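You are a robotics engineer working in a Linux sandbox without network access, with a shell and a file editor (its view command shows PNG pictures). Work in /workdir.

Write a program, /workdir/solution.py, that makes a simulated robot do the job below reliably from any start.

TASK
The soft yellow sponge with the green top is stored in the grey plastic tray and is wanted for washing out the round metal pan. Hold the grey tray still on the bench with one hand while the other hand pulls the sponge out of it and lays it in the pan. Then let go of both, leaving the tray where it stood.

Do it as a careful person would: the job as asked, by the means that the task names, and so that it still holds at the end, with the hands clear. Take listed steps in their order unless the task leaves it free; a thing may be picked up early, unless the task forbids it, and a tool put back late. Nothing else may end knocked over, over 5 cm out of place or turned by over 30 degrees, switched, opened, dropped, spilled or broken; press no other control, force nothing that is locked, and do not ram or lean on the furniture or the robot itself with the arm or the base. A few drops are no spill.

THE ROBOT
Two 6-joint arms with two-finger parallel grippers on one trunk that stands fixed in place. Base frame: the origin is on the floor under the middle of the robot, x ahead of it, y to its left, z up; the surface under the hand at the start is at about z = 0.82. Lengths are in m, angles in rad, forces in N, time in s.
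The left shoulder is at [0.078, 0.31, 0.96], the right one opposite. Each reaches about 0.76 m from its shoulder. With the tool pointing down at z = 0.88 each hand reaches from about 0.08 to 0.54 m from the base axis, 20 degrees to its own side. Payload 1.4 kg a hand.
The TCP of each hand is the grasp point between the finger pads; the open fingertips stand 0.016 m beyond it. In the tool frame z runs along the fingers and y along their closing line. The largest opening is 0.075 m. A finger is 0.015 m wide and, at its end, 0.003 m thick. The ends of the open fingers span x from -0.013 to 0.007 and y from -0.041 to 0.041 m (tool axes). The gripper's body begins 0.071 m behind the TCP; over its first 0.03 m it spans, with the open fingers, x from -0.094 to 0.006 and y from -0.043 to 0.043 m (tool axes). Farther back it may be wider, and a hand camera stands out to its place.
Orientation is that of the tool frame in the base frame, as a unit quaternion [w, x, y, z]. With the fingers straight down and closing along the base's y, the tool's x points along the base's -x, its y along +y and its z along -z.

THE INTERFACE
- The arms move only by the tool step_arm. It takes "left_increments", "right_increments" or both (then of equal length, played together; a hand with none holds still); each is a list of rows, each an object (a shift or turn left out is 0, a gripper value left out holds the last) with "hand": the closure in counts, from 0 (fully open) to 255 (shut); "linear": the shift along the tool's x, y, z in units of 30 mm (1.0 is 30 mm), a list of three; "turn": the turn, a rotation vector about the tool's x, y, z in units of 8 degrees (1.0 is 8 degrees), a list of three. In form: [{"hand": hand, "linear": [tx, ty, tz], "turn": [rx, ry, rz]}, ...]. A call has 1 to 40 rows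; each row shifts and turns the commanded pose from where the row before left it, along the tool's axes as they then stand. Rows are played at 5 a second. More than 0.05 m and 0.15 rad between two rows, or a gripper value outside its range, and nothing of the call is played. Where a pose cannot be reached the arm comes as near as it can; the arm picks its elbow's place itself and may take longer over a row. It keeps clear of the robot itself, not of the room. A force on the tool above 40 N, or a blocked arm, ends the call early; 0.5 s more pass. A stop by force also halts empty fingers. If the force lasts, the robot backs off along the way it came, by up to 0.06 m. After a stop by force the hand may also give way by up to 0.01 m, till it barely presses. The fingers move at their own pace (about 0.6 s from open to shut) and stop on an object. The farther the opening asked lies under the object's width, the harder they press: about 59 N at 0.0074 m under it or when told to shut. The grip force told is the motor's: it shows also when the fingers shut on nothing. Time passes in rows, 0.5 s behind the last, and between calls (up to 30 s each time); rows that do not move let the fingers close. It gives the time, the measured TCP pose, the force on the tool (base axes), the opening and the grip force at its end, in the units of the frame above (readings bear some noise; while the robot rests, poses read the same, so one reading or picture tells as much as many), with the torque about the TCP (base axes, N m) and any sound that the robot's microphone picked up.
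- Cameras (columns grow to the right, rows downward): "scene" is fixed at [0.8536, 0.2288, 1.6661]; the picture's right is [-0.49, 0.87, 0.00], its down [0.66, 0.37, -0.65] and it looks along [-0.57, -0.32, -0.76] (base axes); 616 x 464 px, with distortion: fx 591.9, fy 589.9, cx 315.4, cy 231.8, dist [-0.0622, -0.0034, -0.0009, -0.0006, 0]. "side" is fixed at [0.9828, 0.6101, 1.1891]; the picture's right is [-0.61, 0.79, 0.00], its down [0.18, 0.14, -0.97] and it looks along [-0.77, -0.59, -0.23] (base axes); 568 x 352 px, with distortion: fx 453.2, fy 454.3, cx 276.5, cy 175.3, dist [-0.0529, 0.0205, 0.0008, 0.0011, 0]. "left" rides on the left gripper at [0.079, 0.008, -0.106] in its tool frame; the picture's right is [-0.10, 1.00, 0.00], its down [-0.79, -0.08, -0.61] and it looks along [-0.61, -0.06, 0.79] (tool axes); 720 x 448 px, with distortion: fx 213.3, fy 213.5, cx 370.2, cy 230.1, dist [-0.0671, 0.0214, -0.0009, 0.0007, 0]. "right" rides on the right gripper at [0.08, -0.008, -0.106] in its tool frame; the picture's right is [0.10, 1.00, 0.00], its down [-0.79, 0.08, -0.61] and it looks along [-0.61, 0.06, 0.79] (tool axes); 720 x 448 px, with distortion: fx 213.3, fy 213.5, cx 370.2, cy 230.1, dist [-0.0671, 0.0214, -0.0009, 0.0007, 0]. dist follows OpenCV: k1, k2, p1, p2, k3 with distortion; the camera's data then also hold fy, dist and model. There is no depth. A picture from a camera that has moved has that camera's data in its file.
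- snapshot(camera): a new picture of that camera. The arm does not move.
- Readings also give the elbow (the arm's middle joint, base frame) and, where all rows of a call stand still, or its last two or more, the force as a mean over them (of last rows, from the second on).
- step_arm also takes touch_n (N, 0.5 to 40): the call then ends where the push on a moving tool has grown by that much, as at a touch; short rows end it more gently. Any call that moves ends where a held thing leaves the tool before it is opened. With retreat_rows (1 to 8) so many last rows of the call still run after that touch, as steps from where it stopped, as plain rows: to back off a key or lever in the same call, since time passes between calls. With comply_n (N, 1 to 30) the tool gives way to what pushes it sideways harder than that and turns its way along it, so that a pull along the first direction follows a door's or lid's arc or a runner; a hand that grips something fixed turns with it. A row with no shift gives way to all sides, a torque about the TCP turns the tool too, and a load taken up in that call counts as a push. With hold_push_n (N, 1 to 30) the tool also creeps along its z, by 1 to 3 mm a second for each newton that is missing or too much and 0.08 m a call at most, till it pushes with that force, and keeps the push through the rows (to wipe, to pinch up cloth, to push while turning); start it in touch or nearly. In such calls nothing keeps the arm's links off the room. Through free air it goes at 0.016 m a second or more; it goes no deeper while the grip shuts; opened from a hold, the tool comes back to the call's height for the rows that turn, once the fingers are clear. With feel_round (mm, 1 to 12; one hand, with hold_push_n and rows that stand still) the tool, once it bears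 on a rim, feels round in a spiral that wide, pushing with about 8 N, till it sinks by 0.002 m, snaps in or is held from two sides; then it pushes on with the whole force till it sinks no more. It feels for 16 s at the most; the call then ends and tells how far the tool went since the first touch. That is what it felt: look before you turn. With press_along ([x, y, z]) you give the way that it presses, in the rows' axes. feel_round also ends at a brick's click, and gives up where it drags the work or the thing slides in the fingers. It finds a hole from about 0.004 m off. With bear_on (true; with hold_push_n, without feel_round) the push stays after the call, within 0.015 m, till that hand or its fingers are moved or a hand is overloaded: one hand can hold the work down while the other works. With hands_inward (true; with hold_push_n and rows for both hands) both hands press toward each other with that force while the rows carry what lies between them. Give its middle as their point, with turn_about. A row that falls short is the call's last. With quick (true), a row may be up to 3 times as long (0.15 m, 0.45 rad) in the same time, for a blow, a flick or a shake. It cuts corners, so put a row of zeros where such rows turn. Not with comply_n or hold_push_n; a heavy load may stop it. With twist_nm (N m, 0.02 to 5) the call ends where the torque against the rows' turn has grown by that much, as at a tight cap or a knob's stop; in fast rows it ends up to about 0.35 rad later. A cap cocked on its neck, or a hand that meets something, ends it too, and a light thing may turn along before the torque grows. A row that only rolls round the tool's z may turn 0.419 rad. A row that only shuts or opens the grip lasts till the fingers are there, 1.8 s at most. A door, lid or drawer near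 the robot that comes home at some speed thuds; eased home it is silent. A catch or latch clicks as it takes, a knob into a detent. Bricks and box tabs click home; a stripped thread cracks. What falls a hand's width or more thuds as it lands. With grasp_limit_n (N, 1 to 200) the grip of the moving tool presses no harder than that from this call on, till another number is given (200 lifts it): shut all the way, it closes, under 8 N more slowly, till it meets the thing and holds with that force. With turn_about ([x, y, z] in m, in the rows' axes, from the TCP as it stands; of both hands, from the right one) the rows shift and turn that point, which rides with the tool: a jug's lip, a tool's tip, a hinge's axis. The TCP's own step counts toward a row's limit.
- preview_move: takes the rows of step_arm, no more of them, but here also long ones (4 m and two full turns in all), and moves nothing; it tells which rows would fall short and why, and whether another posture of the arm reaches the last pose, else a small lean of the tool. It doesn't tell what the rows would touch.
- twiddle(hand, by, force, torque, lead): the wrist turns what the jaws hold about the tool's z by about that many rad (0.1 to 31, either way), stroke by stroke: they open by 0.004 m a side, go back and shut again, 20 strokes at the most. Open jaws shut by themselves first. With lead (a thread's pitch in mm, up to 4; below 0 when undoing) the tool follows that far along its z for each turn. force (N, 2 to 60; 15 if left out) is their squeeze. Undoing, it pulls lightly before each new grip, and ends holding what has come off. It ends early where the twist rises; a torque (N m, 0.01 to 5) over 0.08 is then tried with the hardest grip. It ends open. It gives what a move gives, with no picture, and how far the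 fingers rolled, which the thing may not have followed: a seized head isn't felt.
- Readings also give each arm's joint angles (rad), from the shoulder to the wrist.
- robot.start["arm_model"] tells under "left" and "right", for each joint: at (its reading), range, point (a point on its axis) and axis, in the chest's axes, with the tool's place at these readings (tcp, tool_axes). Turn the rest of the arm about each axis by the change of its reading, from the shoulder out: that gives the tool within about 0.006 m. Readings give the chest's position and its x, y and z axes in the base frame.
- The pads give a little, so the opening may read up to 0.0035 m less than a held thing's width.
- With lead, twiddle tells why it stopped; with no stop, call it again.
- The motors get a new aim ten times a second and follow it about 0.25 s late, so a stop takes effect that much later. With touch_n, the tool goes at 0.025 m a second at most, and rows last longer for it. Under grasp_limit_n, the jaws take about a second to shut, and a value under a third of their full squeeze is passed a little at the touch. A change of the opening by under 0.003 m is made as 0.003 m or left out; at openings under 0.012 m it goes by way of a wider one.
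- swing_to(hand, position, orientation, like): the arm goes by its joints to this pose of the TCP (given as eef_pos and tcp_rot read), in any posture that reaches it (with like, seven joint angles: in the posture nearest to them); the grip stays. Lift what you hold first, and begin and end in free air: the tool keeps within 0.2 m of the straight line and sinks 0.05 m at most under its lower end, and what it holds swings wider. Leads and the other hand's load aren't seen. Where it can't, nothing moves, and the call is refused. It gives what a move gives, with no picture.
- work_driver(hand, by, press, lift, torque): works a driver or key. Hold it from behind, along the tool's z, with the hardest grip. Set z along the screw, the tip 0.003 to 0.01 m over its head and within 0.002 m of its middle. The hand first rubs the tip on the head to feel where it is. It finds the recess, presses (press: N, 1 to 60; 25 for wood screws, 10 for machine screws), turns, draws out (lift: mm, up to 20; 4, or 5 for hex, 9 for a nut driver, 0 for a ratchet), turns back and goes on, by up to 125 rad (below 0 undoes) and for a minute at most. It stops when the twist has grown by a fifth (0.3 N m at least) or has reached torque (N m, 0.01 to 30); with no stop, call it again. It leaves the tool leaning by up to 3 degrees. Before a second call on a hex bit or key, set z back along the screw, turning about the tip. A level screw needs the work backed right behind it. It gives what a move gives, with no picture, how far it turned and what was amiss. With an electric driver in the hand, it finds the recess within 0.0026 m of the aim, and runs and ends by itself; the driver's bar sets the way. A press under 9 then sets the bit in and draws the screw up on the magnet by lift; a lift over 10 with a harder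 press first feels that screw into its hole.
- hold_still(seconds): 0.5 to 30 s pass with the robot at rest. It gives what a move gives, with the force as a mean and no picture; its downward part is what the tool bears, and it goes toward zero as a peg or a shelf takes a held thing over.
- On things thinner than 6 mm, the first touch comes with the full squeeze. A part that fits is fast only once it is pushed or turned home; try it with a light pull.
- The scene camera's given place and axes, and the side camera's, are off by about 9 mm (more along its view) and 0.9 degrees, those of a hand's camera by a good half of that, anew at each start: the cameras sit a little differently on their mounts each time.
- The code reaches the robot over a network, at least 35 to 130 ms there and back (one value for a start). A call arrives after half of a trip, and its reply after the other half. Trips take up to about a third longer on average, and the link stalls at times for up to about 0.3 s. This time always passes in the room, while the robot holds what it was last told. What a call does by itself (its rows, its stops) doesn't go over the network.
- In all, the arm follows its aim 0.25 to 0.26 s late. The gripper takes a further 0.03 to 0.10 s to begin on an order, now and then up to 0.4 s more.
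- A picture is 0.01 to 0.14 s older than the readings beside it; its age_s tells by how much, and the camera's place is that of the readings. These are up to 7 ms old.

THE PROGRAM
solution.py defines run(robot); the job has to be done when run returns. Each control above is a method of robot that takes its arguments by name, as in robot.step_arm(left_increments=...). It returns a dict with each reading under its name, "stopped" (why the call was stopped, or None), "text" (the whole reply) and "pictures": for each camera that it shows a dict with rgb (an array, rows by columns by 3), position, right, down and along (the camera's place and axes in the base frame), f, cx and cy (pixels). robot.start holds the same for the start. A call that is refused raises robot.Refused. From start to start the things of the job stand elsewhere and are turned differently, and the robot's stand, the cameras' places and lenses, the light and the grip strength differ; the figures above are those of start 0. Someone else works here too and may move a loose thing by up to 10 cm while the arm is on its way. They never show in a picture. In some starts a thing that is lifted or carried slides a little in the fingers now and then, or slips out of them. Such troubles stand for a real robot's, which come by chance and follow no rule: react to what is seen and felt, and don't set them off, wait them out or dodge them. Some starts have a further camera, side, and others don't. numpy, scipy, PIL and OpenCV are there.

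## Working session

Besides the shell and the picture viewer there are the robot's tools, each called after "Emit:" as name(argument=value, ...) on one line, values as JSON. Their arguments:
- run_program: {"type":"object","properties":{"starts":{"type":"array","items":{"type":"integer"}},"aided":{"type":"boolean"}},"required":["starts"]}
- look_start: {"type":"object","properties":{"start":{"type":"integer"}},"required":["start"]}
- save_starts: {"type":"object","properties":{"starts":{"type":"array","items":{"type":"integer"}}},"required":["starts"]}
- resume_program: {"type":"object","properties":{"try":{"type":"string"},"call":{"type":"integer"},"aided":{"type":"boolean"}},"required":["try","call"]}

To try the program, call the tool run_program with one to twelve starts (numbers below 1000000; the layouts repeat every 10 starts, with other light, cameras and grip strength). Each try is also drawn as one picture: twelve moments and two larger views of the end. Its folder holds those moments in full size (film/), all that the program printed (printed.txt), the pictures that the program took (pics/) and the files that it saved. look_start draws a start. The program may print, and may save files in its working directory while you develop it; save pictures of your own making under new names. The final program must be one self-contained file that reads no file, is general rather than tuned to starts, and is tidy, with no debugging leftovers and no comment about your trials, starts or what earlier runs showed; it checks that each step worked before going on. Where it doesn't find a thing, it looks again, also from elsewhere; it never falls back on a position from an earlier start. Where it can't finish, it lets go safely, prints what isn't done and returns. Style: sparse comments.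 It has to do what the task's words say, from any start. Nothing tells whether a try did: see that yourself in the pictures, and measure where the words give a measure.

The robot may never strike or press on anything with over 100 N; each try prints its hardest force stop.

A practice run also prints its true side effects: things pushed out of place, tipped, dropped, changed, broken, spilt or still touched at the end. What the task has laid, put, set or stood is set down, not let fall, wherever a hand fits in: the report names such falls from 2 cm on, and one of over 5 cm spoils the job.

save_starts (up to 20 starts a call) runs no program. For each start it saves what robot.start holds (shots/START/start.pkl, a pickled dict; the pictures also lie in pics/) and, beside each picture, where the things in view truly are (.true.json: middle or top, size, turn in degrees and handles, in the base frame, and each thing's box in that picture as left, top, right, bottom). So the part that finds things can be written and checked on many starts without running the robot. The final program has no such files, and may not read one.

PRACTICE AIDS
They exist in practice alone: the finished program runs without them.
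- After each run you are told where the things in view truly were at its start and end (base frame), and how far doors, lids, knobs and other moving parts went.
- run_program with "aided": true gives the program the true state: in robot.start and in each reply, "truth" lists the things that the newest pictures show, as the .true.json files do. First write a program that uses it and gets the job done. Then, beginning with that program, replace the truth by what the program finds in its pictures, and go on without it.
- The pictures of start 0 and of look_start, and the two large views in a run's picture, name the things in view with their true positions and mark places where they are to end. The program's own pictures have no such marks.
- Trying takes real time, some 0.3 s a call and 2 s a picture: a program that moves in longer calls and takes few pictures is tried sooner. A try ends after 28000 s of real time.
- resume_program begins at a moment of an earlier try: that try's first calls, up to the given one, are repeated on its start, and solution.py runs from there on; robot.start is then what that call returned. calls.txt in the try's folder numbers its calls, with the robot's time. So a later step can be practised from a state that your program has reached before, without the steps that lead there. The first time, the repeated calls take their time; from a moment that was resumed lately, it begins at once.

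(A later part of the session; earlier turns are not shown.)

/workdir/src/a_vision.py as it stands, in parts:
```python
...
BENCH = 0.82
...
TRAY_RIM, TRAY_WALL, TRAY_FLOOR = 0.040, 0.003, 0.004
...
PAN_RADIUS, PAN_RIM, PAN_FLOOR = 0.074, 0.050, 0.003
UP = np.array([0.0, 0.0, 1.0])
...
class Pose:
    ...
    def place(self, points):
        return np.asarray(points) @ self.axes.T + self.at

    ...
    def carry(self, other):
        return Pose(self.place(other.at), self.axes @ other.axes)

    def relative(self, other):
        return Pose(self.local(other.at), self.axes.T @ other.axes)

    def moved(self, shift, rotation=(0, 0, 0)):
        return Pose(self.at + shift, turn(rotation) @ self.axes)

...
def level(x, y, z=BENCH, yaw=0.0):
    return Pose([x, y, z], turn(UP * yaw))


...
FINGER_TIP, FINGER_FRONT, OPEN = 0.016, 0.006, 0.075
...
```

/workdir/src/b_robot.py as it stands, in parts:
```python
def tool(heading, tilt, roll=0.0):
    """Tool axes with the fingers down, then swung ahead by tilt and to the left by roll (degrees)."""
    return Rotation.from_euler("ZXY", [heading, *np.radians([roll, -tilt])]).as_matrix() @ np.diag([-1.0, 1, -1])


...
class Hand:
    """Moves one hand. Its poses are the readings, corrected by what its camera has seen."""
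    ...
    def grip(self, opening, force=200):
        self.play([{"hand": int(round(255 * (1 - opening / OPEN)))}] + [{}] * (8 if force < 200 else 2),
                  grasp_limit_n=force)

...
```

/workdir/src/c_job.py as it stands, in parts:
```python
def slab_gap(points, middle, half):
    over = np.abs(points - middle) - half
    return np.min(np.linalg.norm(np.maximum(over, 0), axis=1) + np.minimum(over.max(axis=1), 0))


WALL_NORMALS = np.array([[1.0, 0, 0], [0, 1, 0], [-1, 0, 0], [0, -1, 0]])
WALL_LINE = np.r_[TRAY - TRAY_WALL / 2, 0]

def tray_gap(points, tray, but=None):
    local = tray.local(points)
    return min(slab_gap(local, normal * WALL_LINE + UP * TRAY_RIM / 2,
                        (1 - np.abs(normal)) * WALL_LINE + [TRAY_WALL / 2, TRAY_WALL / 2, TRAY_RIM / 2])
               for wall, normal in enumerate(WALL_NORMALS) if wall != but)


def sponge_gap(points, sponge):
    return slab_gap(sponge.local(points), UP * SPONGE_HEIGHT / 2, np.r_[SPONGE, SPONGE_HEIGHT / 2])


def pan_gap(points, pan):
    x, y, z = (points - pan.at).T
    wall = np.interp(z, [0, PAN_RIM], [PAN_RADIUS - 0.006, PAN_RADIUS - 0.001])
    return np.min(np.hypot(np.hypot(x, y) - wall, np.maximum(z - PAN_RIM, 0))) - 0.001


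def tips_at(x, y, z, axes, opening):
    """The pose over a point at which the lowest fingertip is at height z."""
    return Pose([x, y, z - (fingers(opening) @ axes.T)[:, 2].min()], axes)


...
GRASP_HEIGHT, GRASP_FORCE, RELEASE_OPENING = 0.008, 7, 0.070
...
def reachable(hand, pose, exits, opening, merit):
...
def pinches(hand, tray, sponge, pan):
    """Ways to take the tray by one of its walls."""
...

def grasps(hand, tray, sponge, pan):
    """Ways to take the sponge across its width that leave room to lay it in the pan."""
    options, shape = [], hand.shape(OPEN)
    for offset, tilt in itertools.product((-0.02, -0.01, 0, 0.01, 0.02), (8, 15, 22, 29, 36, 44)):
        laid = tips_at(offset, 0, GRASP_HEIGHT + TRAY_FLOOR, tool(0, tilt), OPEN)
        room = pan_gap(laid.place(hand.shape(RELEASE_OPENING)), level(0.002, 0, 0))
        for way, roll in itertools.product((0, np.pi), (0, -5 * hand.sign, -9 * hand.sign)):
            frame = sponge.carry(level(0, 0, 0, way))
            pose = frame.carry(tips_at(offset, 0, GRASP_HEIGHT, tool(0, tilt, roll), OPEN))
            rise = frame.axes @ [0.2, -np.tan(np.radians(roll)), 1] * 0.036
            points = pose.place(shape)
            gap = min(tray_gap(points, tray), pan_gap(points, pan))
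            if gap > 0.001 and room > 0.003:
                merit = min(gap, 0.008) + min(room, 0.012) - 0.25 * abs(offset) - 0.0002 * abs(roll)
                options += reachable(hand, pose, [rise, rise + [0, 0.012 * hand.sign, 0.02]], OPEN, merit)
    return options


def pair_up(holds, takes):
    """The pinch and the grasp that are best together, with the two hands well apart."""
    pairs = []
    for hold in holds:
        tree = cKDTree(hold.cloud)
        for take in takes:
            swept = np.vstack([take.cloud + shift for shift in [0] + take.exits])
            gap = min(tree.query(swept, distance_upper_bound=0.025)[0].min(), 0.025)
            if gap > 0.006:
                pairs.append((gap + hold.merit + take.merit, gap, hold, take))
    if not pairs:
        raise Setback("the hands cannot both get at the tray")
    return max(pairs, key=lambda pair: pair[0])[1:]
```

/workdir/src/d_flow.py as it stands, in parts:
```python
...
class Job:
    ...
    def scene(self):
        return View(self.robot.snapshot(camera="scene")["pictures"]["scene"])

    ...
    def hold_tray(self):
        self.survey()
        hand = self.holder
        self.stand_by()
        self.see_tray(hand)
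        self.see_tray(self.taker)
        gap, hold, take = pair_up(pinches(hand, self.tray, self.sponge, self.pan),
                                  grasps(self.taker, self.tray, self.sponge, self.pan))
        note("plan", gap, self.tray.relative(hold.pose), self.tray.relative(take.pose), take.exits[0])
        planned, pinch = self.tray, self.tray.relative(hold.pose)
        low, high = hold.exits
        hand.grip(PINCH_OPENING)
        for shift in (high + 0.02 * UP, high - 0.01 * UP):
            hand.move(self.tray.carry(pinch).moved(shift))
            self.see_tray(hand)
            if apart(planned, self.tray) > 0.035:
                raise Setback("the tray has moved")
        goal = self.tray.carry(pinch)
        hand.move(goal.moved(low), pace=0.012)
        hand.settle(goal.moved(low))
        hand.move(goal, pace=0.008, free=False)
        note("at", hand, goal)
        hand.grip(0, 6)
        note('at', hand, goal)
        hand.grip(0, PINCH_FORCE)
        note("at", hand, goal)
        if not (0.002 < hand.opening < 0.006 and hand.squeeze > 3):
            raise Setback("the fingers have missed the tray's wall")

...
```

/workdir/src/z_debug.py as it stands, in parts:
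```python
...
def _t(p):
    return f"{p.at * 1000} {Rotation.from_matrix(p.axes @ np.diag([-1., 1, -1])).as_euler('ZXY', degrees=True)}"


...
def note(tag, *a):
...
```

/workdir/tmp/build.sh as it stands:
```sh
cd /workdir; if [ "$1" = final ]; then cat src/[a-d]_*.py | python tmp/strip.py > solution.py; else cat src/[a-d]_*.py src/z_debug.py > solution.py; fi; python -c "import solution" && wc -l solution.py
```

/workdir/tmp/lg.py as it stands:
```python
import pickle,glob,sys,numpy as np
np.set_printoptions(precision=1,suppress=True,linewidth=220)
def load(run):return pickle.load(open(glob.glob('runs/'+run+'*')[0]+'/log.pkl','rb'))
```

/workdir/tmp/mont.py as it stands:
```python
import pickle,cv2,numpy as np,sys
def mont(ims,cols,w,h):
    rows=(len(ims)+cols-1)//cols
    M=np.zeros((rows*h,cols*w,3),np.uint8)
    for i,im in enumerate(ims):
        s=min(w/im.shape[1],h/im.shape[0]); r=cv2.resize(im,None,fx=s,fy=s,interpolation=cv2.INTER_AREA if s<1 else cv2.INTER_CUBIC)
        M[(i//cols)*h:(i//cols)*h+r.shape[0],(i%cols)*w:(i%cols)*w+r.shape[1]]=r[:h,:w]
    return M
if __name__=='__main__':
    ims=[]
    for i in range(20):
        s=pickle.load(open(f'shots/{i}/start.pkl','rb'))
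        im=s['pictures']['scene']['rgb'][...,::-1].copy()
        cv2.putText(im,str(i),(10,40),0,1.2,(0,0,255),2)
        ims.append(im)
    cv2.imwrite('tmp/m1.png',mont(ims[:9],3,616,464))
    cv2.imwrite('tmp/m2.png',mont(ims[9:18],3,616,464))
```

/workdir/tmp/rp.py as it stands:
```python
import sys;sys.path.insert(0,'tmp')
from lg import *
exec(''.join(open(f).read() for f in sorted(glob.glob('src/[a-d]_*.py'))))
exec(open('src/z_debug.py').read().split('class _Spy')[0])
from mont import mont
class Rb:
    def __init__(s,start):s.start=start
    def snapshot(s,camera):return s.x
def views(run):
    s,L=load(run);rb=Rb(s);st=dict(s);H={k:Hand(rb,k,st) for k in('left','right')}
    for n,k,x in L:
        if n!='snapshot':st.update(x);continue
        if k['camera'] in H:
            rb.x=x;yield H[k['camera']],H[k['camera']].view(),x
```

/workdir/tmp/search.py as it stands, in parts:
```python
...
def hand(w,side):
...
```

```bash
cd /workdir && python - <<'E'
import re
s=open('src/c_job.py').read()
a=s.index('def grasps(');b=s.index('def pair_up(')
s=s[:a]+'''def grasps(hand, tray, sponge, pan):
    """Ways to take the sponge across its width that leave room to lay it in the pan."""
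    options, shape = [], hand.shape(OPEN)
    for offset, tilt in itertools.product((-0.02, -0.01, 0, 0.01, 0.02), (8, 15, 22, 29, 36, 44)):
        laid = tips_at(offset, 0, GRASP_HEIGHT + TRAY_FLOOR, tool(0, tilt), OPEN)
        room = pan_gap(laid.place(hand.shape(RELEASE_OPENING)), level(0.002, 0, 0))
        for way, roll in itertools.product((0, np.pi), (0, -5 * hand.sign, -9 * hand.sign)):
            frame = sponge.carry(level(0, 0, 0, way))
            if room < 0.003 or frame.axes[0, 0] < -0.5:
                continue
            middle = frame.carry(tips_at(offset, 0, GRASP_HEIGHT, tool(0, tilt, roll), OPEN))
            fits = []
            for aside, higher in itertools.product((-0.003, 0, 0.003), (0, 0.005, 0.010)):
                pose = middle.moved(frame.axes @ [0, aside, higher])
                points = pose.place(shape)
                gap = min(tray_gap(points, tray), pan_gap(points, pan))
                fits.append((min(gap, 0.003 + 0.5 * (gap - 0.003), 0.006) - 0.8 * abs(aside) - 0.5 * higher, gap, pose))
            merit, gap, pose = max(fits, key=lambda fit: fit[0])
            if gap > -0.002:
                rise = frame.axes @ [0.2, -np.tan(np.radians(roll)), 1] * 0.036
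                merit = 2 * merit + min(room, 0.012) - 0.25 * abs(offset) - 0.0002 * abs(roll)
                options += reachable(hand, pose, [rise, rise + [0, 0.012 * hand.sign, 0.02]], OPEN, merit)
    return options


'''+s[b:]
open('src/c_job.py','w').write(s)
s=open('src/d_flow.py').read()
s=s.replace('''        hand.grip(0, 6)
        note('at', hand, goal)
''','''        hand.grip(0.009)
        note('at', hand, goal)
        hand.grip(0.003)
        note('at', hand, goal)
''')
open('src/d_flow.py','w').write(s)
E
cat > tmp/p3.py <<'E'
exec(open('tmp/rp.py').read())
import time
rng=np.random.default_rng(0)
for k in range(10):
    s=pickle.load(open(f'shots/{k}/start.pkl','rb'))
    import json
    T={t['name']:t for t in json.load(open(glob.glob(f'shots/{k}/pics/*scene.true.json')[0]))} if 0 else None
    tj=json.load(open(glob.glob(f'shots/{k}/pics/*scene*.true.json')[0]))
    tj=tj if isinstance(tj,list) else tj['things']
    T={t['name']:t for t in tj}
    st=dict(s);rb=Rb(s);L,R=Hand(rb,'left',st),Hand(rb,'right',st)
    tray=level(*T['parts tray']['centre'][:2]);pan=level(*T['soil pan']['centre'][:2])
    sp=tray.moved([0.001,0,TRAY_FLOOR])
    t=time.time();gap,hold,take=pair_up(pinches(L,tray,sp,pan),grasps(R,tray,sp,pan))
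    print(k,'%.1fs'%(time.time()-t),'%.1f'%(gap*1e3),_t(tray.relative(hold.pose)),_t(sp.relative(take.pose)))
    for d in ([2,9,8],[-7,-7,-8],[-8,10,-9],[0,13,0]):
        s2=level(sp.at[0]+d[0]/1e3,sp.at[1]+d[1]/1e3,sp.at[2],np.radians(d[2]))
        try:
            gap,_,take=pair_up([hold],grasps(R,tray,s2,pan))
            print('     ',d,'%.1f'%(gap*1e3),_t(s2.relative(take.pose)),'tray gap %.1f'%(1e3*tray_gap(take.pose.place(R.shape(OPEN)),tray)))
        except Setback as e:print('     ',d,e)
E
python tmp/p3.py
```

```text
0 4.2s 16.3 [-47.5  53.5  38.9] [ -0.   0. -56.] [10.   0.  31.2] [ -0.   9. -22.]
      [2, 9, 8] 17.1 [20.  0. 31.] [ -0.   9. -29.] tray gap -1.2
      [-7, -7, -8] 13.2 [ 0.   0.  31.1] [ -0.   9. -15.] tray gap -1.2
      [-8, 10, -9] the hands cannot both get at the tray
      [0, 13, 0] 6.4 [ 0.   0.  31.2] [ -0.   9. -22.] tray gap -0.7
1 3.7s 16.3 [-47.5  53.5  38.9] [ -0.   0. -56.] [10.   0.  31.2] [ -0.   9. -22.]
      [2, 9, 8] 17.1 [20. -0. 31.] [ -0.   9. -29.] tray gap -1.2
      [-7, -7, -8] 13.2 [ 0.   0.  31.1] [ -0.   9. -15.] tray gap -1.2
      [-8, 10, -9] the hands cannot both get at the tray
      [0, 13, 0] 6.4 [ 0.   0.  31.2] [ -0.   9. -22.] tray gap -0.7
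2 5.3s 19.4 [-47.5  53.5  38.9] [ -0.   0. -56.] [10.   0.  31.1] [ -0.   9. -15.]
      [2, 9, 8] 13.0 [ 0.  -3.  31.1] [ -0.   9. -15.] tray gap 2.4
      [-7, -7, -8] 12.5 [ 0.   0.  31.1] [ -0.   9. -15.] tray gap -1.2
      [-8, 10, -9] the hands cannot both get at the tray
      [0, 13, 0] 7.9 [ 0.   0.  31.1] [ -0.   9. -15.] tray gap -0.7
3 3.3s 14.7 [-73.5  27.5  38.9] [-90.   0. -56.] [20.  0. 31.] [  0.   9. -29.]
      [2, 9, 8] 11.6 [20. -0. 31.] [ -0.   9. -29.] tray gap -1.2
      [-7, -7, -8] 19.2 [20.   0.  31.2] [ -0.   9. -22.] tray gap -1.4
      [-8, 10, -9] the hands cannot both get at the tray
      [0, 13, 0] 6.5 [20.   0.  30.6] [  0.   9. -36.] tray gap -0.7
4 5.9s 25.0 [-73.5  27.5  38.9] [-90.   0. -56.] [10.   0.  30.8] [ 0.  9. -8.]
      [2, 9, 8] 22.6 [10.   0.  30.8] [ 0.  9. -8.] tray gap -1.3
      [-7, -7, -8] 18.6 [ 0.   0.  30.8] [-0.  9. -8.] tray gap -1.5
      [-8, 10, -9] the hands cannot both get at the tray
      [0, 13, 0] 13.2 [ 0.   0.  30.8] [ 0.  9. -8.] tray gap -0.6
5 4.6s 16.3 [-47.5  53.5  38.9] [ -0.   0. -56.] [10.   0.  31.2] [ -0.   9. -22.]
      [2, 9, 8] 17.1 [20.  0. 31.] [ -0.   9. -29.] tray gap -1.2
      [-7, -7, -8] 13.2 [ 0.   0.  31.1] [ -0.   9. -15.] tray gap -1.2
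      [-8, 10, -9] the hands cannot both get at the tray
      [0, 13, 0] 6.4 [ 0.   0.  31.2] [ -0.   9. -22.] tray gap -0.7
6 4.0s 16.3 [-47.5  53.5  38.9] [ -0.   0. -56.] [10.   0.  31.2] [ -0.   9. -22.]
      [2, 9, 8] 17.1 [20. -0. 31.] [ -0.   9. -29.] tray gap -1.2
      [-7, -7, -8] 13.2 [ 0.   0.  31.1] [ -0.   9. -15.] tray gap -1.2
      [-8, 10, -9] the hands cannot both get at the tray
      [0, 13, 0] 6.4 [ 0.   0.  31.2] [ -0.   9. -22.] tray gap -0.7
7 5.6s 25.0 [-73.5  27.5  38.9] [-90.   0. -56.] [10.   0.  30.8] [ 0.  9. -8.]
      [2, 9, 8] 22.6 [10.   0.  30.8] [ 0.  9. -8.] tray gap -1.3
      [-7, -7, -8] 18.6 [ 0.   0.  30.8] [-0.  9. -8.] tray gap -1.5
      [-8, 10, -9] the hands cannot both get at the tray
      [0, 13, 0] 13.2 [ 0.   0.  30.8] [ 0.  9. -8.] tray gap -0.6
8 6.3s 25.0 [-73.5  27.5  38.9] [-90.   0. -56.] [10.   0.  30.8] [ 0.  9. -8.]
      [2, 9, 8] 22.6 [10.   0.  30.8] [ 0.  9. -8.] tray gap -1.3
      [-7, -7, -8] 18.6 [ 0.   0.  30.8] [-0.  9. -8.] tray gap -1.5
      [-8, 10, -9] the hands cannot both get at the tray
      [0, 13, 0] 13.2 [ 0.   0.  30.8] [ 0.  9. -8.] tray gap -0.6
9 4.7s 16.3 [-47.5  53.5  38.9] [ -0.   0. -56.] [10.   0.  31.2] [ -0.   9. -22.]
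      [2, 9, 8] 17.1 [20. -0. 31.] [ -0.   9. -29.] tray gap -1.2
      [-7, -7, -8] 13.2 [ 0.   0.  31.1] [ -0.   9. -15.] tray gap -1.2
      [-8, 10, -9] the hands cannot both get at the tray
      [0, 13, 0] 6.4 [ 0.   0.  31.2] [ -0.   9. -22.] tray gap -0.7
```

```bash
cd /workdir && python - <<'E'
s=open('src/c_job.py').read()
a=s.index('def tray_gap(');b=s.index('def sponge_gap(')
s=s[:a]+'''def tray_gap(points, tray, but=None, padding=0.0):
    """The gap to the tray's walls, which may be padded on the outside."""
    local = tray.local(points)
    return min(slab_gap(local, normal * (WALL_LINE + padding / 2) + UP * TRAY_RIM / 2,
                        np.where(normal, padding / 2, WALL_LINE) + [TRAY_WALL / 2, TRAY_WALL / 2, TRAY_RIM / 2])
               for wall, normal in enumerate(WALL_NORMALS) if wall != but)


'''+s[b:]
s=s.replace('''            fits = []
            for aside, higher in itertools.product((-0.003, 0, 0.003), (0, 0.005, 0.010)):
                pose = middle.moved(frame.axes @ [0, aside, higher])
                points = pose.place(shape)
                gap = min(tray_gap(points, tray), pan_gap(points, pan))
''','''            points, fits = middle.place(shape), []
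            points = points[points[:, 2] < BENCH + PAN_RIM + 0.015]
            for aside, higher in itertools.product((-0.003, 0, 0.003), (0, 0.005, 0.010)):
                shift = frame.axes @ [0, aside, higher]
                pose = middle.moved(shift)
                gap = min(tray_gap(points + shift, tray, padding=0.02), pan_gap(points + shift, pan))
''')
s=s.replace("min(gap, 0.003 + 0.5 * (gap - 0.003), 0.006) - 0.8 * abs(aside) - 0.5 * higher","min(2 * gap - 0.002, gap, 0.5 * gap + 0.002, 0.005) - 0.8 * abs(aside) - 0.3 * higher")
open('src/c_job.py','w').write(s)
E
sed -i 's/for k in range(10)/for k in (0,2,3,4)/' tmp/p3.py; python tmp/p3.py
```

```text
0 3.9s 16.3 [-47.5  53.5  38.9] [ -0.   0. -56.] [10.   0.  31.2] [ -0.   9. -22.]
      [2, 9, 8] 14.7 [10.  -3.  31.2] [ -0.   9. -22.] tray gap 1.2
      [-7, -7, -8] 11.1 [ 0.   3.  41.1] [ -0.   9. -15.] tray gap 3.9
      [-8, 10, -9] the hands cannot both get at the tray
      [0, 13, 0] 8.0 [ 0.  -3.  31.2] [ -0.   9. -22.] tray gap -0.8
2 5.3s 19.4 [-47.5  53.5  38.9] [ -0.   0. -56.] [10.   0.  31.1] [ -0.   9. -15.]
      [2, 9, 8] 13.0 [ 0.  -3.  31.1] [ -0.   9. -15.] tray gap 2.4
      [-7, -7, -8] 10.8 [10.   3.  41.2] [ -0.   9. -22.] tray gap 2.6
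      [-8, 10, -9] the hands cannot both get at the tray
      [0, 13, 0] 10.5 [ 0.  -3.  31.1] [ -0.   9. -15.] tray gap -0.7
3 3.2s 14.4 [-73.5  27.5  38.9] [-90.   0. -56.] [20.  0. 36.] [  0.   9. -29.]
      [2, 9, 8] 13.9 [20. -3. 31.] [ -0.   9. -29.] tray gap -0.0
      [-7, -7, -8] 11.5 [20.  3. 41.] [ -0.   9. -29.] tray gap 2.1
      [-8, 10, -9] the hands cannot both get at the tray
      [0, 13, 0] 10.7 [20. -3. 31.] [  0.   9. -29.] tray gap -0.9
4 5.8s 25.0 [-73.5  27.5  38.9] [-90.   0. -56.] [10.   0.  30.8] [ 0.  9. -8.]
      [2, 9, 8] 13.4 [ 0.  -3.  30.8] [ 0.  9. -8.] tray gap 1.8
      [-7, -7, -8] 14.1 [ 0.   3.  40.8] [-0.  9. -8.] tray gap 3.4
      [-8, 10, -9] the hands cannot both get at the tray
      [0, 13, 0] 14.8 [ 0.  -3.  30.8] [ 0.  9. -8.] tray gap -0.6
```

```bash
cd /workdir && sh tmp/build.sh
```

```text
963 solution.py
```

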